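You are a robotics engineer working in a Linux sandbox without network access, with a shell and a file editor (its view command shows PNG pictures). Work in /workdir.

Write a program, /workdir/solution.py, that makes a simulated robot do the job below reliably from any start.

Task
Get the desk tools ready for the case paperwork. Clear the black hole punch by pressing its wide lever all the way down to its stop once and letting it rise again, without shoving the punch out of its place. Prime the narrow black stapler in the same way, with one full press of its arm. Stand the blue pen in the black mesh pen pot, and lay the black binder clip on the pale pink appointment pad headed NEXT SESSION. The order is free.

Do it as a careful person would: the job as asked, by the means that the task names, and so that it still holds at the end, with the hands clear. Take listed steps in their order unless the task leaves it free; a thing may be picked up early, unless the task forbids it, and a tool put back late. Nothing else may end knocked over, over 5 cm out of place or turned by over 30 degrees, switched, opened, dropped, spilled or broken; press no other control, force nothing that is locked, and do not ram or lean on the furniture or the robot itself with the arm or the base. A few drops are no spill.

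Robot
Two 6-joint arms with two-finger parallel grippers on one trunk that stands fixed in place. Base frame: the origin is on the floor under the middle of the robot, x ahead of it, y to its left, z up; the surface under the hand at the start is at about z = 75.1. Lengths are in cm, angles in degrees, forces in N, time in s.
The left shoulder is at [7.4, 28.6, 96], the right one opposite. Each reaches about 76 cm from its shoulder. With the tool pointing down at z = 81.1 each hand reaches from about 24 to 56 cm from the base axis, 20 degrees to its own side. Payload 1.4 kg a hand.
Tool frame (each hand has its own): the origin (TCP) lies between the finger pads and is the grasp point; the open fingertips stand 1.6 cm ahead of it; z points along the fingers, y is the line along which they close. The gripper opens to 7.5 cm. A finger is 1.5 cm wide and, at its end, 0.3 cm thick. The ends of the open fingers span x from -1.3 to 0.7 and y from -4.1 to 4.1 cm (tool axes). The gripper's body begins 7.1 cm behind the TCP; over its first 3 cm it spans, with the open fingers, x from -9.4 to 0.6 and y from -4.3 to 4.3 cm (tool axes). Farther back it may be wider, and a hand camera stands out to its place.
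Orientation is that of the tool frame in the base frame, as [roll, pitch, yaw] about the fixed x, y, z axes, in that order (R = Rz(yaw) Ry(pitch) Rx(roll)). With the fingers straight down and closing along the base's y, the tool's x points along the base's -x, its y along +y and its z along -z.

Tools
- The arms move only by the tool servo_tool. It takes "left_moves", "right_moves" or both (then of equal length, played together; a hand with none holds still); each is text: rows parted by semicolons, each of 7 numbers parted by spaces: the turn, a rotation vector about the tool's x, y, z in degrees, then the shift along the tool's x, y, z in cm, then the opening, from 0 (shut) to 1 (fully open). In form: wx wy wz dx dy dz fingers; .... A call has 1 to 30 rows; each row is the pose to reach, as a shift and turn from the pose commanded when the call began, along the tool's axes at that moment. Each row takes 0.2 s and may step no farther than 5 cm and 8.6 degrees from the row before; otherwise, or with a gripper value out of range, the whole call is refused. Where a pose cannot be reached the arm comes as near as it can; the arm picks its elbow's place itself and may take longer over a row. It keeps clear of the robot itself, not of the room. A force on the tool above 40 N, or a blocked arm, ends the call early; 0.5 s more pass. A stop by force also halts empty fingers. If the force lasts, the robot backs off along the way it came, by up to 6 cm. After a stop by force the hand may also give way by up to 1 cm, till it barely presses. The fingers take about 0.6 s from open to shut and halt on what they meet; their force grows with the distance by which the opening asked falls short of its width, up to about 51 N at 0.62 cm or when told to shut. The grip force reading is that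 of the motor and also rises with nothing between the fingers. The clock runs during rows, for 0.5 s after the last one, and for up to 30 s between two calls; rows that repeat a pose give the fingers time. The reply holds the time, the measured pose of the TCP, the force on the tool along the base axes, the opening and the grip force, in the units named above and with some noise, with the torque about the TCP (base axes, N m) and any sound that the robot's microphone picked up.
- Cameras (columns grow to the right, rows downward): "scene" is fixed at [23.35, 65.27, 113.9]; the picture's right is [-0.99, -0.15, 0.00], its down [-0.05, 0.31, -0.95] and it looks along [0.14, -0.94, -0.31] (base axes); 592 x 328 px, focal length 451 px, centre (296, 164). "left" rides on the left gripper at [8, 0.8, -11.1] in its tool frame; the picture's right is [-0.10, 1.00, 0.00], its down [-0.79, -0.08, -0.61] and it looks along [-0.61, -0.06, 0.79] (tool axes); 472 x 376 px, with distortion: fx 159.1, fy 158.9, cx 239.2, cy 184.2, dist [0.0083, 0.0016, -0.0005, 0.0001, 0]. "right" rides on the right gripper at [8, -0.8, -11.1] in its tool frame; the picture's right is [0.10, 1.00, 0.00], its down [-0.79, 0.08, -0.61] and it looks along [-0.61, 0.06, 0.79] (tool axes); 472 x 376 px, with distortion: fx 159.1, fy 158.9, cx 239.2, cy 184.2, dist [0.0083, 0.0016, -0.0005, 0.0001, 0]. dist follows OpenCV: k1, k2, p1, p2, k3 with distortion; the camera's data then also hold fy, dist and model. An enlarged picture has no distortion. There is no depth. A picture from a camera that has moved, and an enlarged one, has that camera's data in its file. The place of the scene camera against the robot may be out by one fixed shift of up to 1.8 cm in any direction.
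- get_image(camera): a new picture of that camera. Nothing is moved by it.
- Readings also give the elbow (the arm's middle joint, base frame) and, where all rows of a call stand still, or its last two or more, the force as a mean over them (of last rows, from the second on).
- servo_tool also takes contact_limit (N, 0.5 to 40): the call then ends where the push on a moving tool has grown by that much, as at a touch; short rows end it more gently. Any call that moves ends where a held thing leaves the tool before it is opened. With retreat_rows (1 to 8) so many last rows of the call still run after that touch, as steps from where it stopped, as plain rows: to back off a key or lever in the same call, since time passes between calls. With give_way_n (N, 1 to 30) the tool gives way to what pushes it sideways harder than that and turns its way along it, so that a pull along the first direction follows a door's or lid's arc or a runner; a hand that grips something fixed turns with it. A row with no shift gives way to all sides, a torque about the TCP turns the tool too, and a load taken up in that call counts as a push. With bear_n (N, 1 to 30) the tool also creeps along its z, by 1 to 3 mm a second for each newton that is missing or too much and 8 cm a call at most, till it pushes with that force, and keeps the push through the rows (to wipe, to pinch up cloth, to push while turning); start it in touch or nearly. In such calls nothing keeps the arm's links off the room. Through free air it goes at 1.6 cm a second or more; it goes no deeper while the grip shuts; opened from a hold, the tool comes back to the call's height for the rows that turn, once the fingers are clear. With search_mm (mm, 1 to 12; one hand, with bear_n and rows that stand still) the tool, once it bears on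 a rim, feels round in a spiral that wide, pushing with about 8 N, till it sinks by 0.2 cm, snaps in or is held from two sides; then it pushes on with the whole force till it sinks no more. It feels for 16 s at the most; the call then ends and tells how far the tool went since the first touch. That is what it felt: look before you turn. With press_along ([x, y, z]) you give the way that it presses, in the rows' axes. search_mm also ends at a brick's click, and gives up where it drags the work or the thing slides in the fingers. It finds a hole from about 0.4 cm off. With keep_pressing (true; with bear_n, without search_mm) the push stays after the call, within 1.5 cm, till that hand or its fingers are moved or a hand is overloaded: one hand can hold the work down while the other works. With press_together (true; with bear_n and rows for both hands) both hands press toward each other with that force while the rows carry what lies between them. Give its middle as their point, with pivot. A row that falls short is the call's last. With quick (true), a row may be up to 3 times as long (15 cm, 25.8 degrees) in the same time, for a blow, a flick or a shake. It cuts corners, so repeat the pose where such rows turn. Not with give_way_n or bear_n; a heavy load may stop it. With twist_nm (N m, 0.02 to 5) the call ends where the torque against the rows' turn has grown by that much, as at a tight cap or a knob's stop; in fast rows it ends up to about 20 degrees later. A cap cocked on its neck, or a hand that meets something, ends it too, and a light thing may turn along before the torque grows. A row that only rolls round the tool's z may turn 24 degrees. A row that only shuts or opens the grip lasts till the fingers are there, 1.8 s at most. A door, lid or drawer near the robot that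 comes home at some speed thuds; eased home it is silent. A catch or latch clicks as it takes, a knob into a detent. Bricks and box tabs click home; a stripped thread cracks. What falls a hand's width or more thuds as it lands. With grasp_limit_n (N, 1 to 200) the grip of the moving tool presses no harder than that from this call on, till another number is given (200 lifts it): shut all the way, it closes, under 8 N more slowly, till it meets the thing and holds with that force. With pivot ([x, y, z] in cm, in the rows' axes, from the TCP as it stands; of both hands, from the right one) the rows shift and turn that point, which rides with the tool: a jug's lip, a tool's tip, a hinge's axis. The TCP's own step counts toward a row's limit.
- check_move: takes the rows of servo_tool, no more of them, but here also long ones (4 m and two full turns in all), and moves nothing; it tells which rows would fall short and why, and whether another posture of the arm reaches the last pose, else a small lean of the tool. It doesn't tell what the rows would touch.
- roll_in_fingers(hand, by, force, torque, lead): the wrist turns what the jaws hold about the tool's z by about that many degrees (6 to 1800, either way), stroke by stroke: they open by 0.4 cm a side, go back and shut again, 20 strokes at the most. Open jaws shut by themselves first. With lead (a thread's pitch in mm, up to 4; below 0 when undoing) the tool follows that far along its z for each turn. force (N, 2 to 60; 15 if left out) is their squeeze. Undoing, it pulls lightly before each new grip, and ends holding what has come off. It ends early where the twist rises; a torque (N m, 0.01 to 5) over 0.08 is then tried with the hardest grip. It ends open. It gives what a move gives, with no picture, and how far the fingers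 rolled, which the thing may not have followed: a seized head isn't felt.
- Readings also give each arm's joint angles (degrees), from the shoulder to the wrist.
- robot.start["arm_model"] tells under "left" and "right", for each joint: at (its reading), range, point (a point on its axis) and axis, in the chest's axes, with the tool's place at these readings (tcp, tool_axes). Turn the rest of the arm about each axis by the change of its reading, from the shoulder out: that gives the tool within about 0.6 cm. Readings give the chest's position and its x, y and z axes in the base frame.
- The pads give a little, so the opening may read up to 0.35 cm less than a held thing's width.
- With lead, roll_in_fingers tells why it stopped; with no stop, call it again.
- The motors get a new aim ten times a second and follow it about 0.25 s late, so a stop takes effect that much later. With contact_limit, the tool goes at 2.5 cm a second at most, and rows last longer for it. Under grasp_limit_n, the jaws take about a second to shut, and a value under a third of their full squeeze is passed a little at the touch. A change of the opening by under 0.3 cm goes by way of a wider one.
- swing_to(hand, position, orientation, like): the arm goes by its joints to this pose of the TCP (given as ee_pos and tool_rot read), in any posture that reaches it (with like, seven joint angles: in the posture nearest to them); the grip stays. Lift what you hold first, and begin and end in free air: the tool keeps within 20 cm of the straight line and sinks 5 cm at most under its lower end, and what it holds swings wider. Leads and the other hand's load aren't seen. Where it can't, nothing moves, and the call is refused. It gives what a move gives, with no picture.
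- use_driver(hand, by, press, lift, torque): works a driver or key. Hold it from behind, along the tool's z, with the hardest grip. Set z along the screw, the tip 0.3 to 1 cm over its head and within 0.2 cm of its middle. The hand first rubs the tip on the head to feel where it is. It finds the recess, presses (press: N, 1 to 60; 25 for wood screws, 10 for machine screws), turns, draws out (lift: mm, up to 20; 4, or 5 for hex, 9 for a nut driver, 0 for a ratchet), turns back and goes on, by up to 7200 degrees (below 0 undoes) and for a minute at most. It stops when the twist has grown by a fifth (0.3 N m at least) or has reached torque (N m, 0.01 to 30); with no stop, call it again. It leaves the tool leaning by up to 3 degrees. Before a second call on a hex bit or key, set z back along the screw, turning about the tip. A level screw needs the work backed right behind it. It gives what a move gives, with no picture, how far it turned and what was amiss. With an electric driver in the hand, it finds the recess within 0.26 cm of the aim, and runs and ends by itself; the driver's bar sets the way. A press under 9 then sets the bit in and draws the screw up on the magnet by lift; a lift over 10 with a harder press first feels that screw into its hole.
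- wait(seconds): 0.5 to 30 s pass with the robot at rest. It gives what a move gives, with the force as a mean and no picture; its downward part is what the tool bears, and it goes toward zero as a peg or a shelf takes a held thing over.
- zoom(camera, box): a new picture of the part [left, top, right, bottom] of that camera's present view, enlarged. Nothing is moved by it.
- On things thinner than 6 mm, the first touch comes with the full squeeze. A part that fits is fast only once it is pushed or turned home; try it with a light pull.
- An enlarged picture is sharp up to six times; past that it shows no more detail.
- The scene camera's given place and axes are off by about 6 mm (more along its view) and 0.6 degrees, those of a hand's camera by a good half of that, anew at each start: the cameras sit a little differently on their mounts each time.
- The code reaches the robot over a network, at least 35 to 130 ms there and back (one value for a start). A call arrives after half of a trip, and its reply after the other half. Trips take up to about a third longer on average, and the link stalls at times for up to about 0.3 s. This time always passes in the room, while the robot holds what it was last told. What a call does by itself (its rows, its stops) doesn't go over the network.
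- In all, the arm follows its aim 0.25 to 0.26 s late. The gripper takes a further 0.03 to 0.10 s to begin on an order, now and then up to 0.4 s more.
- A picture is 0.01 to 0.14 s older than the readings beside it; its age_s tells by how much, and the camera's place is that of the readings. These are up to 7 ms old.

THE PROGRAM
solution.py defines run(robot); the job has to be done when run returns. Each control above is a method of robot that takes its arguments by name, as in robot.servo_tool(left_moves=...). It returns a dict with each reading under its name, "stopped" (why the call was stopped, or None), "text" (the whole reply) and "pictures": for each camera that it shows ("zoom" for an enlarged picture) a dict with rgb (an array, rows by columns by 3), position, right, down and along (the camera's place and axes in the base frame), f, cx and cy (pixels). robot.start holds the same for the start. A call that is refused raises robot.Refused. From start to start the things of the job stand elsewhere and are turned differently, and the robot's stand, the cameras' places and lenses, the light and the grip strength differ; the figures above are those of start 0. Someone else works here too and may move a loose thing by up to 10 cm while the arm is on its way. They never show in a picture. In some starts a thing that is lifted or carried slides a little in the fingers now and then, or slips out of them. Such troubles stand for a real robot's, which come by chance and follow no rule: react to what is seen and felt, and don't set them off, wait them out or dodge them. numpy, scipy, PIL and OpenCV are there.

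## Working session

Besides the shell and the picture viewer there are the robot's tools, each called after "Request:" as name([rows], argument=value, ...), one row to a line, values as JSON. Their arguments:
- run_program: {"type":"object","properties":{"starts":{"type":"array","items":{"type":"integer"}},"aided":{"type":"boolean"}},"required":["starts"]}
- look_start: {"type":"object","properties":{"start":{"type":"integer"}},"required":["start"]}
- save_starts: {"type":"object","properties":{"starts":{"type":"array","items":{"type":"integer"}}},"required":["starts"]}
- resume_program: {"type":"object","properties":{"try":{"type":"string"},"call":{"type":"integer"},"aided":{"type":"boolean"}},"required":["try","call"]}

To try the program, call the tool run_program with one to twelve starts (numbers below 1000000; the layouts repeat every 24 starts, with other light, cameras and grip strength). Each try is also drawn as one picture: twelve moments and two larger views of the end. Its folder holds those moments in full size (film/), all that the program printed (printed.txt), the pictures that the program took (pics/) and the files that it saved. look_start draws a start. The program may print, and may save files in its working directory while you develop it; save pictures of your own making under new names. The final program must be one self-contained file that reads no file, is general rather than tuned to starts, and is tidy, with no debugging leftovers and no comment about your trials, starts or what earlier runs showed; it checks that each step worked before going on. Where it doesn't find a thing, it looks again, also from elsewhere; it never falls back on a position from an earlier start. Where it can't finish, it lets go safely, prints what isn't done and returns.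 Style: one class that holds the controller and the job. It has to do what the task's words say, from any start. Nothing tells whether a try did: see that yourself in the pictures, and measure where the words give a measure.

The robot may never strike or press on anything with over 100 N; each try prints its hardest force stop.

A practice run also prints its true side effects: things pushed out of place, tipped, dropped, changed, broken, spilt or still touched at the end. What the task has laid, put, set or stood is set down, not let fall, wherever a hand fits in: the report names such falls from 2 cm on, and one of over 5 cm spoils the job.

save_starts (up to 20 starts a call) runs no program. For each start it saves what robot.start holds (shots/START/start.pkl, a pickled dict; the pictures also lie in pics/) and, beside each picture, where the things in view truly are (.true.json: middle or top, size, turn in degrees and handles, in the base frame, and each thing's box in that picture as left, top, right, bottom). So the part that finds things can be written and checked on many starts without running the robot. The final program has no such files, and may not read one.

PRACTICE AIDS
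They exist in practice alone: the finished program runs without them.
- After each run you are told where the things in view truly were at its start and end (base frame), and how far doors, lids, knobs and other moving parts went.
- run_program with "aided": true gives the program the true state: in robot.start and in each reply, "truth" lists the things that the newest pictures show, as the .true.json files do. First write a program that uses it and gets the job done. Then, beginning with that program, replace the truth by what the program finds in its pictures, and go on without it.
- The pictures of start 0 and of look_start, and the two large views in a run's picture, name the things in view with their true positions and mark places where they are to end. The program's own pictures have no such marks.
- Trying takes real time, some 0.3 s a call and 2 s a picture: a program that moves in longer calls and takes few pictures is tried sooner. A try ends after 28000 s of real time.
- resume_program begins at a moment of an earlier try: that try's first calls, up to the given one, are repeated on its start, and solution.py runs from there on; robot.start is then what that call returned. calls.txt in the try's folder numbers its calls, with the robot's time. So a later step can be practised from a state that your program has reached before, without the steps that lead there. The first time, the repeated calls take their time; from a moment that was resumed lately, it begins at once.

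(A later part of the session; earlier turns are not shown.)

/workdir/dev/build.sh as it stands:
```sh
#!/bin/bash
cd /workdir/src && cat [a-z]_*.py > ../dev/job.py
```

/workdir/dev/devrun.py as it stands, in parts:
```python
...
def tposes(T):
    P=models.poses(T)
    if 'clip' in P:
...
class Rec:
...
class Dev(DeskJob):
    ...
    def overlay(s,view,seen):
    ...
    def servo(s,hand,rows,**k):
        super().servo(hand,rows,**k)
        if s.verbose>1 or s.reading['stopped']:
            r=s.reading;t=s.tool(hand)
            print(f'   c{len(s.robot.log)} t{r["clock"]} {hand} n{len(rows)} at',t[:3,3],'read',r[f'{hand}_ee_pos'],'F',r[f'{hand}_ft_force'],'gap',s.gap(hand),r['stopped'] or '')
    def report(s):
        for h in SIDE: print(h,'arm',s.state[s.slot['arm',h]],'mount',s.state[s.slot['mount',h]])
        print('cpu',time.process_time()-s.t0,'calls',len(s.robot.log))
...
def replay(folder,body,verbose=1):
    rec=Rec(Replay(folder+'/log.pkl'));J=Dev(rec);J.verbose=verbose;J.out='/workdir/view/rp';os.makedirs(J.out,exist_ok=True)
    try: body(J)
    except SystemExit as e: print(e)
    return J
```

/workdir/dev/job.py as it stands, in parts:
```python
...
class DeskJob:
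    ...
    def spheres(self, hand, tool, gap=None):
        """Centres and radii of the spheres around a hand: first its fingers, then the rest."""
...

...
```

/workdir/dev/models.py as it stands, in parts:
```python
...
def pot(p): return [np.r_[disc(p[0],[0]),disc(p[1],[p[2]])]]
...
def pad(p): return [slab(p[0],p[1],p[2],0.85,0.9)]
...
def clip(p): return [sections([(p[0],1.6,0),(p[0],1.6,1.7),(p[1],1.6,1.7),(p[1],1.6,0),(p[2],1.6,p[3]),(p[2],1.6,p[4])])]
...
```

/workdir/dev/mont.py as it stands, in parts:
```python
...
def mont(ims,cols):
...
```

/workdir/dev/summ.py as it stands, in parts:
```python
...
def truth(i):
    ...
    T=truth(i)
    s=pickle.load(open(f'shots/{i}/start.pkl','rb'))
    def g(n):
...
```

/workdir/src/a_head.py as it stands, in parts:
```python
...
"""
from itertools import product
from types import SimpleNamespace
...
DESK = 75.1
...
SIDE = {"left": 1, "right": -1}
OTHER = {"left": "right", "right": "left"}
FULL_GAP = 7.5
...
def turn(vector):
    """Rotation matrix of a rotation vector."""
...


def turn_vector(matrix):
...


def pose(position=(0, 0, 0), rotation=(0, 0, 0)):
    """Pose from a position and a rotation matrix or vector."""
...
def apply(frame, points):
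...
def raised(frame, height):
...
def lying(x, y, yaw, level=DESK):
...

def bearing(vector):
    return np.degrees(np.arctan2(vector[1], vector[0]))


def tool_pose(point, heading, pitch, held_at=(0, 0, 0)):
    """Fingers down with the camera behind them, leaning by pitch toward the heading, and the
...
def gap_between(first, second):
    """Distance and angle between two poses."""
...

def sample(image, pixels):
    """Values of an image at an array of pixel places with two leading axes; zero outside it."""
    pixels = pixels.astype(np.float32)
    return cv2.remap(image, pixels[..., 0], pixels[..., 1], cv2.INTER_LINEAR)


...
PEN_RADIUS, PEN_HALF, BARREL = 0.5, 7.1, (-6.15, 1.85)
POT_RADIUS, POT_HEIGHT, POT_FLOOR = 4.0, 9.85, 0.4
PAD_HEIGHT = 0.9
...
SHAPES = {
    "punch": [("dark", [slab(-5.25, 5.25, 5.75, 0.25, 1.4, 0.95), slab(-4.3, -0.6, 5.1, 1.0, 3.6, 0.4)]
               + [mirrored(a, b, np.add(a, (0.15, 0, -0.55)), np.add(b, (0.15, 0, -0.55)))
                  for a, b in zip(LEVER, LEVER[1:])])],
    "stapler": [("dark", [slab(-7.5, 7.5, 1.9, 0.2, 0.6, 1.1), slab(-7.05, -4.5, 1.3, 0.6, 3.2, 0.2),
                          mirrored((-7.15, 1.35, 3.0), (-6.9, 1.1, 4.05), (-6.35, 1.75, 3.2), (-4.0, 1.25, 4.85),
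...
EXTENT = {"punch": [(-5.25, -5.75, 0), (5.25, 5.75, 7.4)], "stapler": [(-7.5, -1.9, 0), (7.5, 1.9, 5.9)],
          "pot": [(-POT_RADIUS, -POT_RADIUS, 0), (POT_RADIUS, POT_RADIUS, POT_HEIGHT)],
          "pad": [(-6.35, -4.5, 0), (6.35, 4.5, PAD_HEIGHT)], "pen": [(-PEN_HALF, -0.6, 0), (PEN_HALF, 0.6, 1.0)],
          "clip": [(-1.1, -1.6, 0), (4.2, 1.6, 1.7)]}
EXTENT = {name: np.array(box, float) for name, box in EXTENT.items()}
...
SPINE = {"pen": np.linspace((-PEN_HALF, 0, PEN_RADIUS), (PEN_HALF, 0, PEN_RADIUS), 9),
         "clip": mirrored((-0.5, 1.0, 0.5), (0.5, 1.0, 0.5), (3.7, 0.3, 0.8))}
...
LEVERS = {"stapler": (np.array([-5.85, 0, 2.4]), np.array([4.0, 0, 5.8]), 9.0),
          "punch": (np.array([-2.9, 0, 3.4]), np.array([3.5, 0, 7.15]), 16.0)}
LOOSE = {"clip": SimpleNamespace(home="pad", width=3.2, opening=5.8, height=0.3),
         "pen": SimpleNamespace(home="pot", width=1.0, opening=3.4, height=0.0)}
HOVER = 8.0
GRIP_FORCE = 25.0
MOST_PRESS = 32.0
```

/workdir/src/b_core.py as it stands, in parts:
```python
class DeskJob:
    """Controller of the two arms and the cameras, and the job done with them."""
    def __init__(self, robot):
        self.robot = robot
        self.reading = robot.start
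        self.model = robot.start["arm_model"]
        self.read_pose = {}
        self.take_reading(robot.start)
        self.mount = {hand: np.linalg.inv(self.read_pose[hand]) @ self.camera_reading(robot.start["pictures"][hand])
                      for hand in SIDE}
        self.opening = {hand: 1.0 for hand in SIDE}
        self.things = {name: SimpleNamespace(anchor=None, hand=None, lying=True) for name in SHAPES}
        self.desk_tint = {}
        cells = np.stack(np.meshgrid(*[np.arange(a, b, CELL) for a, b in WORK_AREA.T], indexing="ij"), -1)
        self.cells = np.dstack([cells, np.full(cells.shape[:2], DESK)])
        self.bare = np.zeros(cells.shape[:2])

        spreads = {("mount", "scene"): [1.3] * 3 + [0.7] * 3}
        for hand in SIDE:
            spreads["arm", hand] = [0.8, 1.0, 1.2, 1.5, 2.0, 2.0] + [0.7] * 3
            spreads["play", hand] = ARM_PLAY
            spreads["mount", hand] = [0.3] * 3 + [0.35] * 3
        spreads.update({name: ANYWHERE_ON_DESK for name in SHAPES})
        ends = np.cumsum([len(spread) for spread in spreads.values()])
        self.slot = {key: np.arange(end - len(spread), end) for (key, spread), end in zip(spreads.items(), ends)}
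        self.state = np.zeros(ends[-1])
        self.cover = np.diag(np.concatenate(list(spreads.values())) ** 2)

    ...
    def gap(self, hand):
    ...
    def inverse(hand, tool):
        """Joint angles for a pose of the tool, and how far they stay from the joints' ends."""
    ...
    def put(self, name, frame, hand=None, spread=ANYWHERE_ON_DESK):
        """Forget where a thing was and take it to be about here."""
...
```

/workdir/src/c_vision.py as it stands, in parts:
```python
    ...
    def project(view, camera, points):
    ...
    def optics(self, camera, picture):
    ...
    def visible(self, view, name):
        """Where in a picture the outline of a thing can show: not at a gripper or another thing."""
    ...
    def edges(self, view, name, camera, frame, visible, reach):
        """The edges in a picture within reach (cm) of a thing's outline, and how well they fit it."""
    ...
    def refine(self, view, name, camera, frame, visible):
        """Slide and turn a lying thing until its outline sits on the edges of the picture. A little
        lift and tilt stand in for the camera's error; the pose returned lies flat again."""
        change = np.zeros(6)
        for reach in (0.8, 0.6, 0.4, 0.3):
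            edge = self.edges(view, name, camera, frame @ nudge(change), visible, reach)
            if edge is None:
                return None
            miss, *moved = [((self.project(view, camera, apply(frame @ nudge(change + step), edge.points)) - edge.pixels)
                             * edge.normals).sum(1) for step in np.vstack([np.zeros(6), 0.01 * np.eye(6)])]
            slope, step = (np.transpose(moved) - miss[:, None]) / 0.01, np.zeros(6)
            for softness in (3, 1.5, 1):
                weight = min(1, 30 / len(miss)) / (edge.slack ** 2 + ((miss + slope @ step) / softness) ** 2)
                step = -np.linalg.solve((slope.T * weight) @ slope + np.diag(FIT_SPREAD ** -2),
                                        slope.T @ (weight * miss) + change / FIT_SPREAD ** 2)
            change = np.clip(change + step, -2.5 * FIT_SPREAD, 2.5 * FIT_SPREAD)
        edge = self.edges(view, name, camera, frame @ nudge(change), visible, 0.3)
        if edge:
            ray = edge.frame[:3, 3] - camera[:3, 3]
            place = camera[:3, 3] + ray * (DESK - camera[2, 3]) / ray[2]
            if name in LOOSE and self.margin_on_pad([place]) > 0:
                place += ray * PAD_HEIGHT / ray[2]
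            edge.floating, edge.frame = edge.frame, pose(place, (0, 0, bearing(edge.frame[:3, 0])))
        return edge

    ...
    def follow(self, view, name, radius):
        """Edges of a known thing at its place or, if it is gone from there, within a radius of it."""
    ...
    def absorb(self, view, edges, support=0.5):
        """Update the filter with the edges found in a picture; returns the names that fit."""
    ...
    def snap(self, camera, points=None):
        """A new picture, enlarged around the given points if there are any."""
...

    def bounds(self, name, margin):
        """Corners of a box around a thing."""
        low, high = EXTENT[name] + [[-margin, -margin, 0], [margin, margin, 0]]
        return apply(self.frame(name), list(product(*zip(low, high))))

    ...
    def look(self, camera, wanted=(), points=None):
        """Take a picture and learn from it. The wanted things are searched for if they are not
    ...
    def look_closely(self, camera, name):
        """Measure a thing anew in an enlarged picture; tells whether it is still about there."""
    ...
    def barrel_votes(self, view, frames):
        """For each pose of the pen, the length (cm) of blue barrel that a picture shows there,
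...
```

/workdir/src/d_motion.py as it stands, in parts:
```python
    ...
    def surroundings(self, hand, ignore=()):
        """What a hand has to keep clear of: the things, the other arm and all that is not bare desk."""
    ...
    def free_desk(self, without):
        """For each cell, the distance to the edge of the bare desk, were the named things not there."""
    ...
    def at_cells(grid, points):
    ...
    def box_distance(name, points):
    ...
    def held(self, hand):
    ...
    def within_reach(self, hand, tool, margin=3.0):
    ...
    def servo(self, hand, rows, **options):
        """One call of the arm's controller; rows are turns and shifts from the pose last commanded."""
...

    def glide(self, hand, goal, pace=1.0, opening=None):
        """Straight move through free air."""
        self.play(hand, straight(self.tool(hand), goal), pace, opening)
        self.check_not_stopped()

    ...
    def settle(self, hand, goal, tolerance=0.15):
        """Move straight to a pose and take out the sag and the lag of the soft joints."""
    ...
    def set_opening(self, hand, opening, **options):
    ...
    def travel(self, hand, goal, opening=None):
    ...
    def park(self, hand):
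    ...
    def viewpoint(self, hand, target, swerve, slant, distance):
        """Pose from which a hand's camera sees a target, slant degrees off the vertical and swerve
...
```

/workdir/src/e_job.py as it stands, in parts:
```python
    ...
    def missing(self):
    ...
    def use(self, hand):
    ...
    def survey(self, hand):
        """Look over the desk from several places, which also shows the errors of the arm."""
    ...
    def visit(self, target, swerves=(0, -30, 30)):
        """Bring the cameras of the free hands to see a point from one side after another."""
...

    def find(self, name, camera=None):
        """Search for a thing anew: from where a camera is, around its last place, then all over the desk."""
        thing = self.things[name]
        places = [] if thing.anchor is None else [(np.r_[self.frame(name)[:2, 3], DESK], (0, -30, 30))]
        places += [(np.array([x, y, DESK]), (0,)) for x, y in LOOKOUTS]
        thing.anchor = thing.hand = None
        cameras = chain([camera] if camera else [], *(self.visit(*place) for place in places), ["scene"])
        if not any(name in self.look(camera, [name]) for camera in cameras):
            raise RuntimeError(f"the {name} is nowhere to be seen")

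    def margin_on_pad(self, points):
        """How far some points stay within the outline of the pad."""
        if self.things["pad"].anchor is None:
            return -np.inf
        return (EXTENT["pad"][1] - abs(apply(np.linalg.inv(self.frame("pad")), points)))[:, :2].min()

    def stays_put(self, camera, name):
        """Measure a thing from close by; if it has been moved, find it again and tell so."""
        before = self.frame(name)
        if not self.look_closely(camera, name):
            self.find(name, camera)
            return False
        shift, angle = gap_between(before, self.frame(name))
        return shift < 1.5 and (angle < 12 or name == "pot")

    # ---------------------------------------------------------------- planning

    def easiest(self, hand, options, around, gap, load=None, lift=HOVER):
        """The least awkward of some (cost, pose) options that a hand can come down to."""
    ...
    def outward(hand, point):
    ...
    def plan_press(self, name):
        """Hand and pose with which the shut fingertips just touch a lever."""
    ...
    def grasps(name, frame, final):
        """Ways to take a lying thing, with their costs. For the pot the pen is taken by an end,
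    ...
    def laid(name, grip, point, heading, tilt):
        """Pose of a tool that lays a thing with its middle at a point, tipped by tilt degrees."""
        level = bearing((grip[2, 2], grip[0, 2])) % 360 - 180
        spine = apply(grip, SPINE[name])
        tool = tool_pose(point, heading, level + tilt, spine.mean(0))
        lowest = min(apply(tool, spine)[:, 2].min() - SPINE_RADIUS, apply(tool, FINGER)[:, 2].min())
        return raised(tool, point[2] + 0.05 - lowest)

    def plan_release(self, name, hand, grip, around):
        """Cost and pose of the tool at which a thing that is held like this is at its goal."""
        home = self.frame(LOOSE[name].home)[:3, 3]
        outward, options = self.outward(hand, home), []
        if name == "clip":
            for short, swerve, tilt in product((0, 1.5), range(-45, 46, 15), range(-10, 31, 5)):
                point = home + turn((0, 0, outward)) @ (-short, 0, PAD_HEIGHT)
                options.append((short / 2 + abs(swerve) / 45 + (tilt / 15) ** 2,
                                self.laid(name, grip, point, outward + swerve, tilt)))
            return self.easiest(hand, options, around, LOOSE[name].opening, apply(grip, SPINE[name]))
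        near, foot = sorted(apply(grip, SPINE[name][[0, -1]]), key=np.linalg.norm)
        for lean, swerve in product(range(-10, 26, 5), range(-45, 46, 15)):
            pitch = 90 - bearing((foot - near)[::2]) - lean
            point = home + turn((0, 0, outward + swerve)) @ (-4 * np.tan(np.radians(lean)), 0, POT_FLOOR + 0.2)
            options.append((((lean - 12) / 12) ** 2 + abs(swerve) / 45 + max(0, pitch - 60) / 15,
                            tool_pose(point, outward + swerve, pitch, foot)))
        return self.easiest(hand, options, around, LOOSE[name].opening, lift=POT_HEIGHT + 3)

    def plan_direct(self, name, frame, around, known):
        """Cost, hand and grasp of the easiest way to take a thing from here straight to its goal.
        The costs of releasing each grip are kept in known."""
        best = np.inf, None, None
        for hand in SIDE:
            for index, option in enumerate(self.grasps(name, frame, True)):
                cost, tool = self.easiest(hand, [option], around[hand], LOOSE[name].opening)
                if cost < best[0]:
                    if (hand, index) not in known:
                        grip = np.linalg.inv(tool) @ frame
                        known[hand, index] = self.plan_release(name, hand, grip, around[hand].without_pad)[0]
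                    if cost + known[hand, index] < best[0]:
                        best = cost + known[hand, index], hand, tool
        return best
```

```bash
cd /workdir; python3 - <<'EOF'
s=open('src/e_job.py').read()
s=s[:s.index('    def plan_direct')]
s=s.replace('''    def plan_release(self, name, hand, grip, around):''','''    def plan_release(self, name, hand, grip):''')
s=s.replace('''        outward, options = self.outward(hand, home), []
''','''        outward, options = self.outward(hand, home), []
        around = self.surroundings(hand, (name, "pad", OTHER[hand]))
''')
s=s.replace("level = bearing((grip[2, 2], grip[0, 2])) % 360 - 180","level = bearing((-grip[2, 2], -grip[0, 2]))")
old=s[s.index('    def find(self'):s.index('    def margin_on_pad')]
s=s.replace(old,'''    def forget(self, name):
        thing = self.things[name]
        if thing.anchor is not None:
            thing.last_place = np.r_[self.frame(name)[:2, 3], DESK]
        thing.anchor = thing.hand = None

    def find(self, name, *cameras):
        """Search for a thing anew: with these cameras, around its last place, then all over the desk."""
        self.forget(name)
        last = self.things[name].last_place
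        visits = [] if last is None else [self.visit(last)]
        visits += [self.visit(np.array([x, y, DESK]), (0,)) for x, y in LOOKOUTS]
        if not any(name in self.look(camera, [name]) for camera in chain(cameras, *visits, ["scene"])):
            raise RuntimeError(f"the {name} is nowhere to be seen")

    def know(self, *names):
        for name in names:
            if name in self.missing():
                self.find(name)

''')
old=s[s.index('    def stays_put'):s.index('    # ---------------------------------------------------------------- planning')]
s=s.replace(old,'''    def stays_put(self, name, *cameras):
        """Measure a thing from close by; if it has been moved, find it again and tell so."""
        before = self.frame(name)
        if not any(self.look_closely(camera, name) for camera in cameras):
            self.find(name, *cameras)
            return False
        shift, angle = gap_between(before, self.frame(name))
        return shift < 1.5 and (angle < 12 or name == "pot")

    def look_at_held_pen(self, hand, *watchers):
        """Find how the pen sits in the fingers, in which it may have turned and slid."""
        tool, grip = self.tool(hand), self.grip("pen")
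        region = np.vstack([self.bounds("pen", 4), self.bounds("pot", 1)])
        views = [self.snap(hand)] + [self.snap(camera, region) for camera in watchers]
        slips = np.array(list(product(np.arange(-60, 101, 2.5), np.arange(-3, 3.1, 0.5))))
        frames = np.array([tool @ pose((0, 0, 1), (0, -angle, 0)) @ pose((0, 0, -1)) @ grip @ pose((slide, 0, 0))
                           for angle, slide in slips])
        votes = sum(self.barrel_votes(view, frames) for view in views)
        best = np.argmax(votes - np.abs(slips) @ (0.01, 0.1))
        if votes[best] < 1:
            raise RuntimeError("the pen is not to be seen in the fingers")
        self.put("pen", frames[best], hand, (0.4, 0.05, 0.2, 0, 3, 1))
        for view in views:
            camera, placed = self.placed(view, self.state, ["pen"])
            fits = {"pen": self.edges(view, "pen", camera, placed["pen"], self.visible(view, "pen"), 1.0),
                    "pot": view.camera != hand and self.follow(view, "pot", 2)}
            self.absorb(view, {name: fit for name, fit in fits.items() if fit})

''')
s+='''    def plan_direct(self, name, frame, around, known):
        """Cost, hand and grasp of the easiest way to take a thing from this pose straight to its
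        goal. What it costs to release each grip is kept in known."""
        best = np.inf, None, None
        for hand in SIDE:
            for index, option in enumerate(self.grasps(name, frame, True)):
                if option[0] + known.get((hand, index), 0) >= best[0]:
                    continue
                cost, tool = self.easiest(hand, [option], around[hand], LOOSE[name].opening)
                if cost < best[0] and (hand, index) not in known:
                    known[hand, index] = self.plan_release(name, hand, np.linalg.inv(tool) @ frame)[0]
                if cost < best[0] and cost + known[hand, index] < best[0]:
                    best = cost + known[hand, index], hand, tool
        return best

    def plan_aside(self, name, hand, grip, known=None):
        """Cost and pose of the tool that lays a thing on the bare desk. With known (see plan_direct)
        the cost counts in the way from there to the goal."""
        around = {side: self.surroundings(side, (name, OTHER[side])) for side in SIDE}
        room, spine = self.free_desk(()), apply(grip, SPINE[name])
        spots = self.cells[::5, ::5][room[::5, ::5] > 4]
        here = self.frame(name)[:3, 3]
        options = [(np.linalg.norm(spot - here) / 40 + abs(swerve) / 120 + (tilt / 20) ** 2, spot, swerve, tilt)
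                   for spot in spots for swerve in range(-90, 91, 30) for tilt in (0, -15, 15, -30, 30)]
        best, tried = (np.inf, None), 0
        for cost, spot, swerve, tilt in sorted(options, key=lambda option: option[0]):
            if cost + 1.5 > best[0] or tried > 250:
                break
            tool = self.laid(name, grip, spot, self.outward(hand, spot) + swerve, tilt)
            if self.at_cells(room, apply(tool, spine)).min() < 3:
                continue
            cost, tool = self.easiest(hand, [(cost, tool)], around[hand], LOOSE[name].opening, spine)
            if known is not None and cost < best[0]:
                cost, tried = cost + self.plan_direct(name, flattened(tool @ grip), around, known)[0], tried + 1
            if cost < best[0]:
                best = cost, tool
        return best

    def plan_pick(self, name):
        """Hand and grasp for a loose thing: for its goal, or else for laying it in a handier place."""
        frame, known = self.frame(name), {}
        under = ("pad",) if frame[2, 3] > DESK + PAD_HEIGHT / 2 else ()
        around = {hand: self.surroundings(hand, (name, OTHER[hand], *under)) for hand in SIDE}
        plans = [self.plan_direct(name, frame, around, known)]
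        if plans[0][0] > AWKWARD:
            for hand in SIDE:
                cost, tool = self.easiest(hand, self.grasps(name, frame, False), around[hand], LOOSE[name].opening)
                if tool is not None:
                    cost += self.plan_aside(name, hand, np.linalg.inv(tool) @ frame, known)[0]
                    plans.append((cost + 1.5, hand, tool))
        cost, hand, tool = min(plans, key=lambda plan: plan[0])
        if not np.isfinite(cost):
            raise RuntimeError(f"no hand can take the {name} to the {LOOSE[name].home}")
        self.things[name].direct = cost == plans[0][0]
        return hand, tool
'''
open('src/e_job.py','w').write(s)

s=open('src/a_head.py').read()
s=s.replace("from itertools import product","from itertools import chain, islice, product")
s=s.replace('''def bearing(vector):''','''def flattened(frame, level=DESK):
    return lying(frame[0, 3], frame[1, 3], bearing(frame[:3, 0]), level)


def bearing(vector):''')
s+='''AWKWARD = 5.0
LOOKOUTS = [(44, 4), (44, -14), (28, -4), (58, -20), (58, 12), (42, 22), (28, -22)]
'''
open('src/a_head.py','w').write(s)
s=open('src/b_core.py').read()
s=s.replace("SimpleNamespace(anchor=None, hand=None, lying=True) for name in SHAPES}","SimpleNamespace(anchor=None, hand=None, lying=True, last_place=None, direct=False)\n                       for name in SHAPES}\n        self.pressed = set()")
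open('src/b_core.py','w').write(s)
EOF
cat > src/f_steps.py <<'EOF'

    # ---------------------------------------------------------------- the steps of the job

    def approach(self, name, plan, heights, opening=None):
        """Come down over the pose that plan() gives at a thing, and look at the thing from each of
        the heights. Where it has been moved, plan anew. Returns the hand and that pose."""
        for _ in range(5):
            hand, goal = plan()
            on_thing = np.linalg.inv(self.frame(name)) @ goal
            self.use(hand)
            self.travel(hand, raised(goal, heights[0]), opening)
            for height in heights:
                self.settle(hand, raised(self.frame(name) @ on_thing, height), 0.3)
                if not self.stays_put(name, hand):
                    break
            else:
                return hand, self.frame(name) @ on_thing
        raise RuntimeError(f"the {name} is not found where it should be")

    def rise(self, hand, height=HOVER, pace=1.0):
        tool = self.tool(hand)
        heights = [up for up in np.arange(height, 0, -1) if self.within_reach(hand, raised(tool, up), 1)]
        if heights:
            self.glide(hand, raised(tool, heights[0]), pace)

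    def press(self, name):
        """Push a lever down with the shut fingertips until it gives no more, and let it rise."""
        if name in self.pressed:
            return True
        self.know(name)
        hand, touch = self.approach(name, lambda: self.plan_press(name), (HOVER, 2.5), 5.0)
        hinge, handle, full_turn = LEVERS[name]
        place = self.frame(name)
        stroke = place[:3, :3] @ (turn((0, full_turn, 0)) @ (handle - hinge) - (handle - hinge))
        self.set_opening(hand, 0)
        self.settle(hand, raised(touch, 1.0))
        levels, ordered = [self.tool(hand)[2, 3]], np.zeros(3)
        while name not in self.pressed and len(levels) < 22:
            part = (touch[2, 3] - levels[-1]) / -stroke[2]
            load = self.reading[f"{hand}_ft_force"][2]
            if part > 0.55 and (load > MOST_PRESS or len(levels) > 3 and levels[-3] - levels[-1] < 0.16):
                self.pressed.add(name)
            elif part > 1.9 or load > MOST_PRESS or self.reading["stopped"]:
                break
            else:
                step = np.r_[np.clip(part + 0.3, 0, 1) * stroke[:2] - ordered[:2], -0.6]
                self.shift(hand, step, 3)
                ordered += step
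                levels.append(self.tool(hand)[2, 3])
        self.shift(hand, (0, 0, 1) - ordered, 16)
        self.opening[hand] = 5.0 / FULL_GAP
        self.settle(hand, raised(touch, HOVER), 1)
        if name not in self.pressed:
            raise RuntimeError(f"the lever of the {name} was not felt to reach its stop")
        if not self.stays_put(name, hand):
            print(f"The {name} has shifted.")
        return True

    def check_hold(self, hand, name):
        if abs(self.gap(hand) - LOOSE[name].width) > 0.6:
            raise RuntimeError(f"the {name} is not in the {hand} hand")

    def pick(self, name):
        hand, goal = self.approach(name, lambda: self.plan_pick(name), (HOVER, 2.5), LOOSE[name].opening)
        self.settle(hand, raised(goal, 2.0))
        self.lower(hand, goal)
        self.set_opening(hand, 0, grasp_limit_n=GRIP_FORCE)
        self.check_hold(hand, name)
        grip = np.linalg.inv(goal) @ self.frame(name)
        grip[[0, 2], 3] = (np.linalg.inv(self.tool(hand)) @ self.frame(name))[[0, 2], 3]
        self.put(name, self.tool(hand) @ grip, hand, np.zeros(6))
        self.rise(hand)
        self.check_hold(hand, name)
        if name == "pen":
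            self.look_at_held_pen(hand)

    def lay_down(self, hand, goal, level):
        """Set the load of a hand down on a surface, let go and come up."""
        name = self.held(hand)
        self.settle(hand, raised(goal, 2.0), 0.3)
        self.check_hold(hand, name)
        self.lower(hand, goal, 1.5)
        self.set_opening(hand, LOOSE[name].opening)
        self.put(name, flattened(self.frame(name), level))
        self.rise(hand)

    def set_aside(self, hand, handy):
        """Lay the load of a hand on the bare desk, if asked where it is handy for its goal."""
        name = self.held(hand)
        goal = self.plan_aside(name, hand, self.grip(name), {} if handy else None)[1]
        if goal is None and handy:
            return self.set_aside(hand, False)
        if goal is None:
            raise RuntimeError(f"there is no room for the {name}")
        self.use(hand)
        self.travel(hand, raised(goal, HOVER))
        return self.lay_down(hand, goal, DESK)

    def release_pose(self, name):
        hand = self.things[name].hand
        goal = self.plan_release(name, hand, self.grip(name))[1]
        if goal is None:
            self.things[name].direct = False
            raise RuntimeError(f"held like this, the {name} cannot get to the {LOOSE[name].home}")
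        return hand, goal

    def lay_clip(self):
        hand, goal = self.approach("pad", lambda: self.release_pose("clip"), (HOVER,))
        self.lay_down(hand, goal, DESK + PAD_HEIGHT)

    def watch(self, hand, target):
        """Bring a hand's camera to see a point from the side; tells whether it could."""
        goals = (self.viewpoint(hand, target, swerve, slant, distance)
                 for swerve, slant, distance in product((0, -20, 20), (60, 50), (45, 40, 50)))
        goal = next((goal for goal in goals if goal is not None), None)
        if goal is not None and gap_between(self.tool(hand), goal)[0] > 3:
            self.travel(hand, goal, FULL_GAP)
        return goal is not None

    def stand_pen(self):
        """Hang the pen over the pot, watched from two sides, lower it to the floor and let go."""
        hand, goal = self.release_pose("pen")
        above = POT_HEIGHT + 3
        for _ in range(5):
            if gap_between(self.tool(hand), raised(goal, above))[0] > 3:
                self.use(hand)
                self.travel(hand, raised(goal, above))
            self.settle(hand, raised(goal, above), 0.4)
            middle = self.frame("pot")[:3, 3] + (0, 0, POT_HEIGHT)
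            watchers = [OTHER[hand]] * self.watch(OTHER[hand], middle) + ["scene"]
            self.check_hold(hand, "pen")
            steady = self.stays_put("pot", *watchers)
            if steady:
                self.look_at_held_pen(hand, *watchers)
            goal = self.release_pose("pen")[1]
            shift, angle = gap_between(self.tool(hand), raised(goal, above))
            if steady and shift < 2 and angle < 12:
                break
        else:
            raise RuntimeError("the pen does not come to hang over the pot")
        self.settle(hand, raised(goal, above - 1.5), 0.3)
        self.settle(hand, raised(goal, 2.0), 0.3)
        self.check_hold(hand, "pen")
        self.lower(hand, goal, 1.8)
        self.set_opening(hand, LOOSE["pen"].opening)
        self.put("pen", self.frame("pen"))
        self.glide(hand, raised(self.tool(hand) @ pose((0, 0, -5)), 3))

    def clip_is_home(self):
        """Whether the clip is seen to lie on the pad."""
        if self.things["clip"].hand or self.margin_on_pad([self.frame("clip")[:3, 3]]) < -1:
            return False
        for hand in self.visit(self.frame("pad")[:3, 3]):
            if self.look_closely(hand, "pad") and self.look_closely(hand, "clip"):
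                return self.margin_on_pad(apply(self.frame("clip"), SHAPES["clip"][0][1][0])) > 0
        self.find("pad")
        self.find("clip")
        return False

    def pen_is_home(self):
        """Whether two pictures from different sides agree on a pen that stands in the pot."""
        if self.things["pen"].hand or self.things["pen"].lying:
            return False
        votes = []
        for camera in chain(islice(self.visit(self.frame("pot")[:3, 3], (-30, 30, 0)), 4), ["scene"]):
            if self.look_closely(camera, "pot"):
                view = self.snap(camera, raised_box(self.bounds("pot", 3), 6))
                votes.append(self.barrel_votes(view, self.frame("pot") @ PENS_IN_POT))
                if len(votes) > 1 and np.sort(votes, axis=0)[-2].max() > 1.2:
                    return True
        self.find("pot")
        self.find("pen")
        return False

    def deliver(self, name):
        """One move of a loose thing, to its goal or to a handier place; tells if it is at its goal."""
        self.know(LOOSE[name].home, name)
        if self.clip_is_home() if name == "clip" else self.pen_is_home():
            return True
        thing = self.things[name]
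        if not thing.hand:
            self.pick(name)
        if not thing.direct:
            self.set_aside(thing.hand, True)
        elif name == "clip":
            self.lay_clip()
        else:
            self.stand_pen()
        return False

    def recover(self):
        """After a trouble: note what has left the fingers, and bring the hands up."""
        for hand in SIDE:
            name = self.held(hand)
            if name and abs(self.gap(hand) - LOOSE[name].width) > 0.6:
                self.forget(name)
            if not self.held(hand) and self.opening[hand] == 0:
                self.set_opening(hand, self.gap(hand) + 2.5)
            if self.tool(hand)[2, 3] < DESK + POT_HEIGHT + 5:
                self.rise(hand)

    def persist(self, step, *arguments, tries):
        """Repeat a step until it tells that it is done."""
        troubled = False
        for _ in range(tries):
            try:
                if troubled:
                    troubled = False
                    self.recover()
                if step(*arguments):
                    return True
            except (RuntimeError, self.robot.Refused) as trouble:
                print(f"Trouble: {trouble}.")
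                troubled = True
        return False

    def get_bearings(self):
        self.survey("left")
        self.park("left")
        self.survey("right")
        return True

    def clear_hands(self):
        for hand in SIDE:
            if self.held(hand):
                self.set_aside(hand, False)
        for hand in SIDE:
            self.park(hand)
        return True

    def work(self):
        self.persist(self.get_bearings, tries=2)
        done = {name: self.persist(self.press, name, tries=3) or name in self.pressed for name in LEVERS}
        for name in ("clip", "pen", "clip"):
            if done.get(name, True):
                done[name] = self.persist(self.deliver, name, tries=9)
                self.persist(self.clear_hands, tries=3) if not done[name] else None
        self.persist(self.clear_hands, tries=3)
        for name in done:
            if not done[name]:
                print(f"Not done: {JOBS[name]}.")


def run(robot):
    DeskJob(robot).work()
EOF
python3 - <<'EOF'
s=open('/workdir/src/d_motion.py').read()
s=s.replace('''    def glide(self''','''    def shift(self, hand, step, rows):
        """Move the aim of a tool by a step in the base frame, whatever the tool may rest on."""
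        step = self.read_pose[hand][:3, :3].T @ step
        self.servo(hand, [np.r_[0, 0, 0, part * step] for part in np.r_[np.linspace(0, 1, rows)[1:], 1]])

    def glide(self''')
open('/workdir/src/d_motion.py','w').write(s)
s=open('/workdir/src/a_head.py').read()
s=s.replace('''def sample(image''','''def leaning_pen(foot, rim, end):
    """Pose of a pen with one end at a point of the pot's floor, passing a point of its rim."""
    foot, rim = np.r_[foot, POT_FLOOR], np.r_[rim, POT_HEIGHT]
    up = (rim - foot) / np.linalg.norm(rim - foot)
    axes = turn((0, 0, bearing(up))) @ turn((0, -np.degrees(np.arcsin(up[2])), 0)) @ turn((0, 0, 180 * end))
    return pose(foot + PEN_HALF * up, axes) @ pose((0, 0, -PEN_RADIUS))


def circle(radius, count):
    return [radius * turn((0, 0, angle))[:2, 0] for angle in np.arange(0, 360, 360 / count)]


def sample(image''')
s+='''PENS_IN_POT = np.array([leaning_pen(foot, rim, end) for foot in circle(3.3, 16) + circle(1.7, 8) + [(0, 0)]
                        for rim in circle(3.2, 24) for end in (0, 1)])
JOBS = {"stapler": "priming the stapler", "punch": "clearing the hole punch",
        "clip": "laying the binder clip on the pad", "pen": "standing the pen in the pot"}
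'''
open('/workdir/src/a_head.py','w').write(s)
s=open('/workdir/src/c_vision.py').read()
s=s.replace('''    def bounds(self, name, margin):
        """Corners of a box around a thing."""
        low, high = EXTENT[name] + [[-margin, -margin, 0], [margin, margin, 0]]''','''    def bounds(self, name, margin, above=0):
        """Corners of a box around a thing."""
        low, high = EXTENT[name] + [[-margin, -margin, 0], [margin, margin, above]]''')
s=s.replace('''edge.frame, pose(place, (0, 0, bearing(edge.frame[:3, 0])))''','''edge.frame, pose(place, (0, 0, bearing(edge.frame[:3, 0])))''')
open('/workdir/src/c_vision.py','w').write(s)
s=open('/workdir/src/f_steps.py').read()
s=s.replace('raised_box(self.bounds("pot", 3), 6)','self.bounds("pot", 3, 5)')
open('/workdir/src/f_steps.py','w').write(s)
s=open('/workdir/dev/devrun.py').read()
s=s.replace('''    def report(s):''','''    def barrel_votes(s,view,frames):
        v=super().barrel_votes(view,frames);print(f'  votes {view.camera} {v.max():.1f} n{len(frames)}')
        if len(frames)==len(PENS_IN_POT):
            s.things['pen'].anchor=frames[v.argmax()];s.overlay(view,['pen'])
        return v
    def lower(s,hand,goal,*a):
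        try: super().lower(hand,goal,*a)
        finally: print(f'  lower c{len(s.robot.log)} off',s.tool(hand)[:3,3]-goal[:3,3],'F',s.reading[f'{hand}_ft_force'])
    def shift(s,hand,step,rows):
        super().shift(hand,step,rows);print(f'{s.tool(hand)[2,3]:.2f}/{s.reading[f"{hand}_ft_force"][2]:.0f}',end=' ' if rows<5 else '\\n')
    def report(s):''')
s+='''
def trace(name):
    f=getattr(DeskJob,name)
    def g(s,*a,**k):
        t=time.process_time();plan=name.startswith('plan') or name=='release_pose'
        if not plan: print(f'> {name}',*[x for x in a if isinstance(x,(str,bool))],f'c{len(s.robot.log)}')
        r=f(s,*a,**k)
        if plan:
            T=r[1];print(f'  {name}',a[0],r[0],T[:3,3],'heading %.0f pitch %.0f'%(bearing(T[:3,1])-90,np.degrees(np.arcsin(-T[2,0]))),s.inverse(r[0],T)[0].round(),f'{time.process_time()-t:.1f}s',s.things[a[0]].direct)
        if name in('pick','look_at_held_pen'):
            n=s.held('left') or s.held('right');h=s.things[n].hand;G=s.grip(n);T=s.robot.truth.get({'pen':'pen','clip':'binder clip'}[n],{})
            print('  gap',s.gap(h),'grip',G[:3,3],'angle %.0f'%bearing((-G[2,2],-G[0,2])),'est',apply(s.frame(n),(0,0,0.5) if n=='pen' else (1.5,0,0.85)),'true',T.get('centre'),T.get('tilt'))
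        return r
    setattr(Dev,name,g)
for n in 'survey find press pick set_aside lay_clip stand_pen clip_is_home pen_is_home recover plan_pick plan_press release_pose look_at_held_pen'.split(): trace(n)
'''
open('/workdir/dev/devrun.py','w').write(s)
EOF
cat > solution.py <<'EOF'
import sys; sys.path.insert(0,'/workdir/dev')
import devrun
def run(robot): devrun.run(robot, lambda J: J.work())
EOF
dev/build.sh; cd dev; cat > t9.py <<'EOF'
# offline planning test on all layouts with true poses
import sys
from devrun import *
from summ import truth
os.chdir('/workdir')
for i in range(int(sys.argv[1]),int(sys.argv[2])):
    s=pickle.load(open(f'shots/{i}/start.pkl','rb'));T=list(truth(i).values());P=tposes(T)
    J=Dev(Rec(SimpleNamespace(start=s,Refused=Exception)))
    for n in P: J.put(n,lying(*P[n]))
    c=J.cells[...,:2]-P['punch'][:2];u=c@np.array([-.707,.707])
    J.bare[:]=np.where(u<19,1,-1)
    for n in P: J.bare[J.box_distance(n,apply(np.linalg.inv(J.frame(n)),J.cells+(0,0,.5)))<1]=-1
    print('layout',i,{n:P[n].round() for n in('pen','pot','clip','pad') if n in P})
    for f,n in((J.plan_press,'stapler'),(J.plan_press,'punch'),(J.plan_pick,'clip'),(J.plan_pick,'pen')):
        try:
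            h,g=f(n)
            if n in LOOSE and J.things[n].direct:
                c,T=J.plan_release(n,h,np.linalg.inv(g)@J.frame(n));print('     release %.1f'%c,T[:3,3],'heading %.0f pitch %.0f'%(bearing(T[:3,1])-90,np.degrees(np.arcsin(-T[2,0]))))
        except Exception as e: print('  FAIL',n,repr(e))
EOF
OMP_NUM_THREADS=1 python3 t9.py 0 4
```

```text
layout 0 {'pen': array([  48.,    7., -143.]), 'pot': array([ 56.,  -0., 147.]), 'clip': array([ 20.,  -6., 222.]), 'pad': array([  54.,  -22., -147.])}
  plan_press stapler right [ 28.16 -16.96  82.48] heading 30 pitch 10 [ 30.   8. 133.  29.  90.   0.] 0.0s False
  plan_press punch right [36.47 -8.73 83.83] heading 35 pitch 10 [ 35.  28. 101.  40.  90.  -0.] 0.0s False
  plan_pick clip left [20.9  -5.61 76.96] heading -138 pitch 45 [ 54.  37. 111.  25.  45. -81.] 1.0s False
  plan_pick pen left [51.97  9.54 76.78] heading 37 pitch 10 [23. 65. 53. 57. 99. 59.] 0.1s True
     release 2.5 [56.33 -0.54 87.42] heading -31 pitch 85
layout 1 {'pen': array([48.,  4., 42.]), 'pot': array([  61.,    4., -128.]), 'clip': array([31., -4., 33.]), 'pad': array([ 48., -30., 180.])}
  plan_press stapler right [ 34.94 -17.23  82.48] heading 24 pitch 10 [ 24.  19. 118.  33.  90.   0.] 0.0s False
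  plan_press punch right [43.25 -8.91 83.83] heading 30 pitch 10 [30. 40. 82. 48. 90.  0.] 0.0s False
  plan_pick clip right [30.26 -4.5  77.05] heading 33 pitch 5 [ 45.  36. 106.  32.  91.  12.] 0.7s True
     release 0.0 [ 46.33 -29.9   78.  ] heading 0 pitch 5
  plan_pick pen left [43.98  0.95 76.7 ] heading -138 pitch -0 [ 43.  56.  70.  53.  90. -95.] 0.1s True
     release 1.8 [62.2   3.47 87.67] heading -25 pitch 75
layout 2 {'pen': array([ 34.,   6., -88.]), 'pot': array([ 54.,   5., -18.]), 'clip': array([ 21.,  -5., -50.]), 'pad': array([ 54., -19., 141.])}
  plan_press stapler right [ 28.46 -16.66  82.48] heading 31 pitch 10 [ 31.   9. 132.  29.  90.   0.] 0.0s False
  plan_press punch right [36.77 -8.43 83.83] heading 35 pitch 10 [ 35.  29. 100.  41.  90.   0.] 0.0s False
  FAIL clip RuntimeError('no hand can take the clip to the pad')
  plan_pick pen right [33.34 10.92 76.78] heading -268 pitch 10 [ 57.  61.  60.  51.  84. -34.] 0.1s True
     release 2.8 [54.89  5.2  87.42] heading 36 pitch 85
layout 3 {'pen': array([56., 15., 47.]), 'pot': array([  61.,    5., -172.]), 'clip': array([ 42.,   6., 185.]), 'pad': array([  68.,  -13., -109.])}
  plan_press stapler right [ 33.64 -18.53  82.48] heading 23 pitch 10 [ 23.  16. 123.  31.  90.  -0.] 0.0s False
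  plan_press punch right [ 41.95 -10.21  83.83] heading 29 pitch 10 [29. 36. 89. 45. 90. -0.] 0.0s False
  plan_pick clip right [41.95  6.3  77.11] heading 5 pitch 20 [ 47.  57.  67.  41. 103.  40.] 0.4s True
     release 3.0 [ 66.66 -12.83  78.83] heading 31 pitch 40
  plan_pick pen left [52.21 11.04 76.8 ] heading -133 pitch -15 [  32.   58.   71.   48.  105. -101.] 0.1s True
     release 0.7 [61.62  4.58 88.1 ] heading -25 pitch 60
```

```bash
cd /workdir; cat runs/006_start5/printed.txt | cut -c1-330; cd dev; cat > t10.py <<'EOF'
from devrun import *
from mont import mont
start,calls=pickle.load(open('../runs/008_start0/log.pkl','rb'))
rec=Rec(SimpleNamespace(start=start,Refused=Exception));J=Dev(rec);ims=[]
pics=[('scene',start['pictures']['scene'])]+[(k['camera'],rep['pictures'][k['camera']]) for n,k,rep in calls[:60] if n=='get_image']
for c,p in [pics[i] for i in (0,1,2,5,6,8)]:
    v=J.optics(c,p);cam=v.read_pose;S=1.4
    im=cv2.resize(np.ascontiguousarray((255*(p['rgb'][:,:,::-1]/255.)**0.6).astype(np.uint8)),None,fx=S,fy=S)
    for x,z,col in((14.5,86.5,(0,255,0)),(14.5,77,(0,0,255))):
        P=np.array([(x,y,z) for y in np.arange(-42,43,2.)]);ok=(P-cam[:3,3])@cam[:3,2]>2
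        for q in J.project(v,cam,P[ok]): cv2.circle(im,tuple((q*S).astype(int)),2,col,-1)
    print(c,cam[:3,3]);ims.append(im)
cv2.imwrite('../view/a.png',mont(ims,3))
EOF
python3 t10.py
```

```text
92 every row is in reach
87 left hand would fall short: row 15, 16, 17, 18, 19, 20 (row 15: the arm would meet the robot's body; short by 1.1 cm and 0.0 degrees; no clear posture reaches the last pose from here)
82 left hand would fall short: row 15, 16, 17, 18, 19, 20 (row 15: the arm would meet the robot's body; short by 1.1 cm and 0.0 degrees; no clear posture reaches the last pose from here)
78 left hand would fall short: row 15, 16, 17, 18, 19, 20 (row 15: the arm would meet the robot's body; short by 1.1 cm and 0.0 degrees; no clear posture reaches the last pose from here)
scene [ 23.35  65.27 113.9 ]
left [ 18.68   6.36 109.52]
left [ 34.04  25.   105.06]
right [ 27.11 -27.58 109.54]
right [ 30.55 -31.37 104.98]
right [ 21.48 -10.36 104.98]
```

View /workdir/view/a.png

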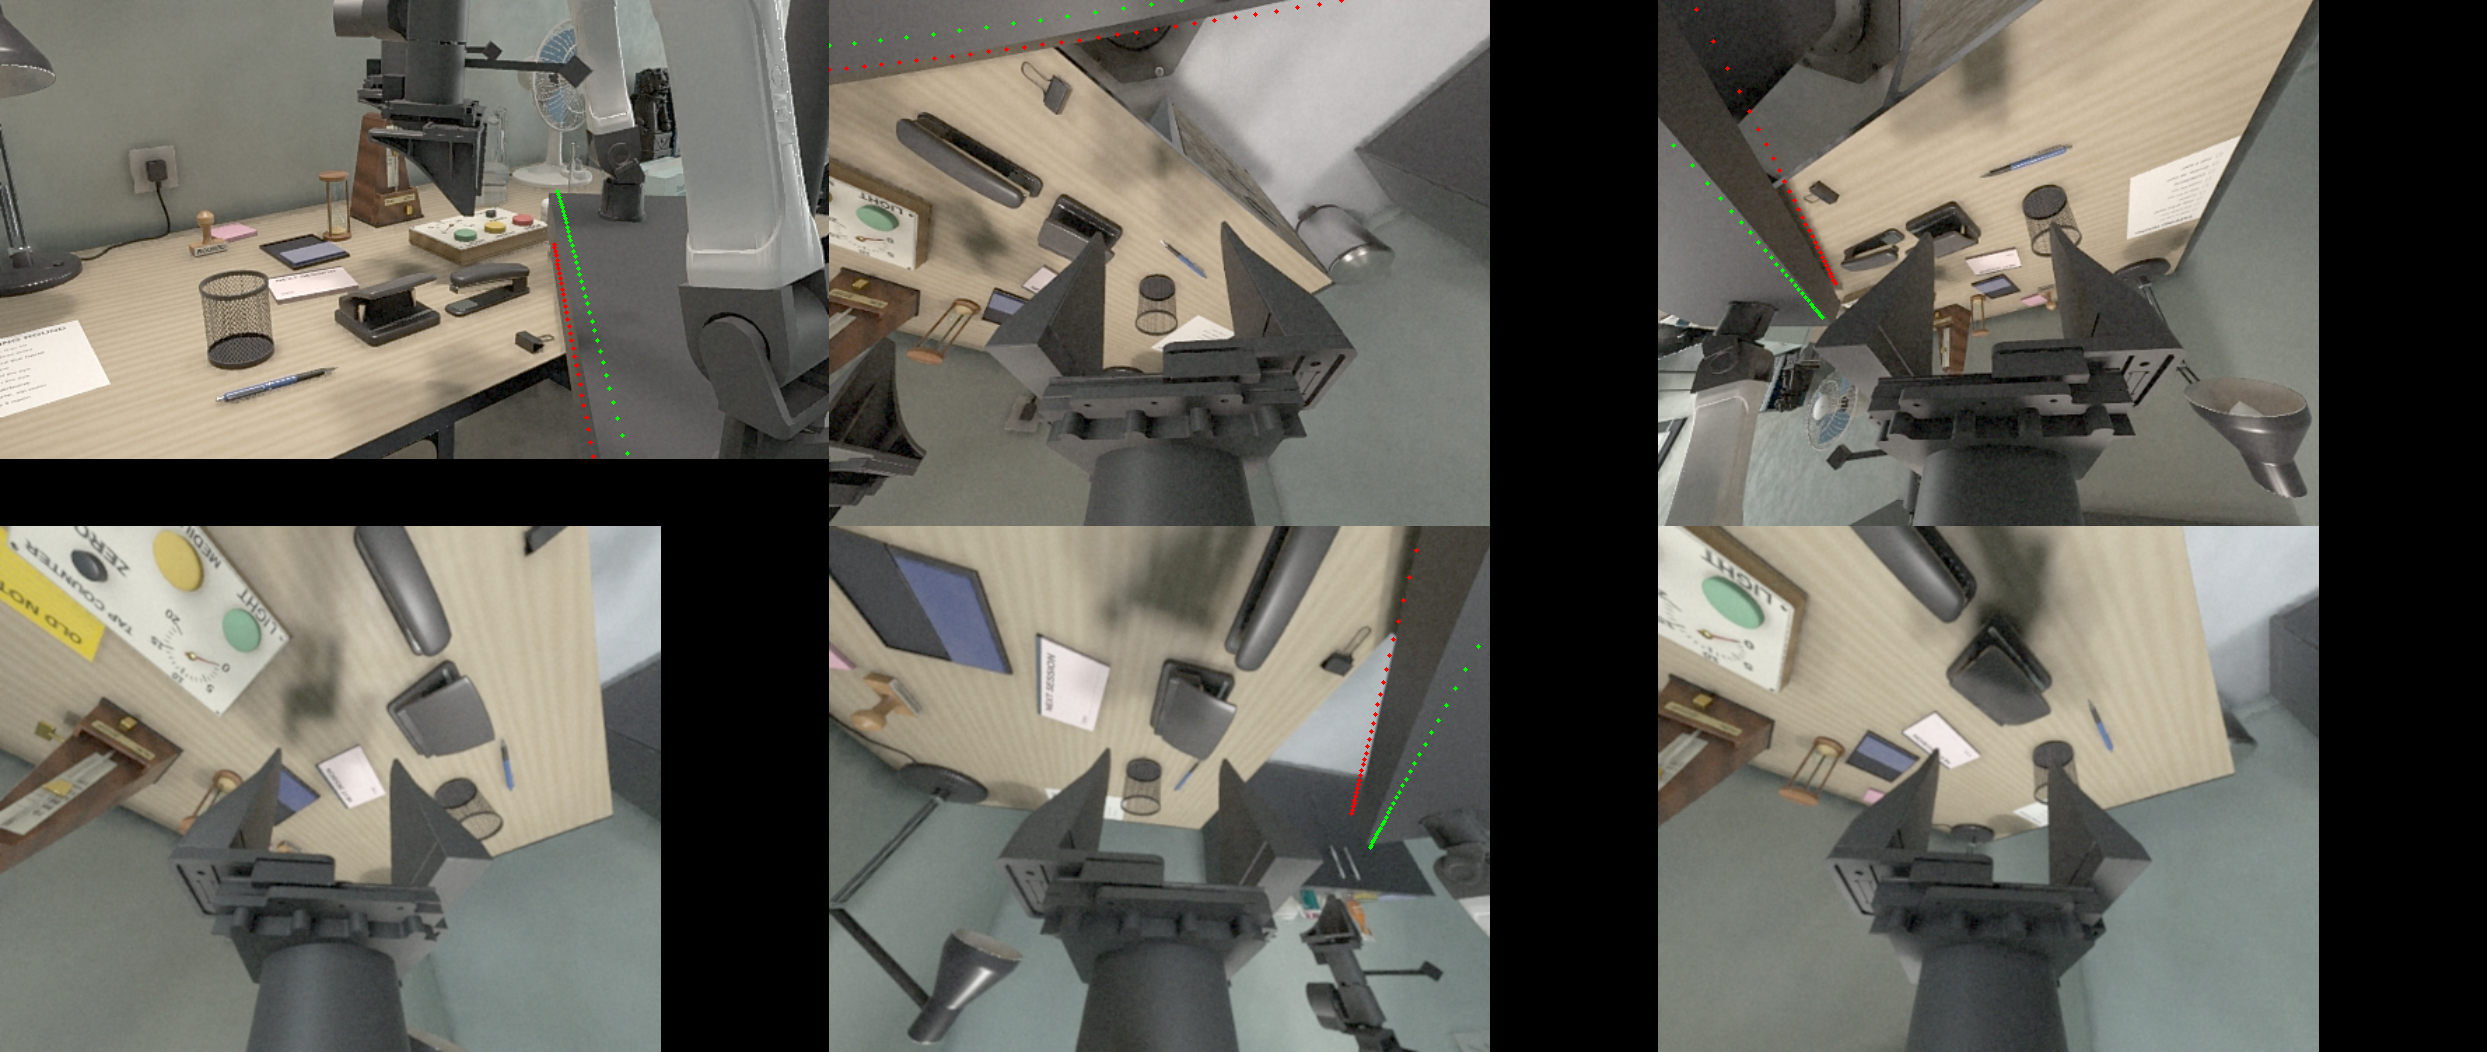

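```bash
cd /workdir; cp solution.py dev/sol_dev.py; cat > solution.py <<'EOF'
import sys; sys.path.insert(0,'/workdir/dev')
from job import *
import re
def run(robot):
    J=DeskJob(robot)
    J.park('right')
    def first_bad(hand,poses):
        o=J.read_pose[hand];rows=[]
        for p in poses:
            s=np.linalg.inv(o)@p;rows.append(' '.join('%.3f'%v for v in (*turn_vector(s),*s[:3,3],0.75)))
        t=robot.check_move(**{hand+'_moves':';'.join(rows)})['text']
        m=re.search(r'\(row (\d+): (.*?)degrees',t)
        return (int(m.group(1))-1,m.group(2)) if m else (None,t[:30])
    zs=np.arange(92,83,-0.33)
    i,t=first_bad('left',[tool_pose((14,0,z),-70,0) for z in zs]);print('top',i is not None and zs[i],t)
    for hd,p in ((-10,0),(-10,10),(-10,20),(-10,30),(-50,0),(-50,15),(-90,0),(-138,0),(-138,20),(-138,40),(-170,0)):
        xs=np.arange(31,16,-0.53)
        P=[tool_pose((x,-3,77),hd,p) for x in xs]
        i,t=first_bad('left',[raised(P[0],10)]+P)
        if i:
            c,r=J.spheres('left',P[i-1],5.6);d=J.box_distance('beam',c)-r;k=d.argmin()
            print(hd,p,round(xs[i-1],1),t,'sphere',k,c[k].round(1),r[k],round(d[k],1))
        else: print(hd,p,i,t)
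EOF
sed -i 's/^BEAM = .*/BEAM = np.array([[-16.0, -42.0, 78.0], [15.5, 42.0, 85.0]])/' src/a_head.py; dev/build.sh
```

```text
(no output)
```

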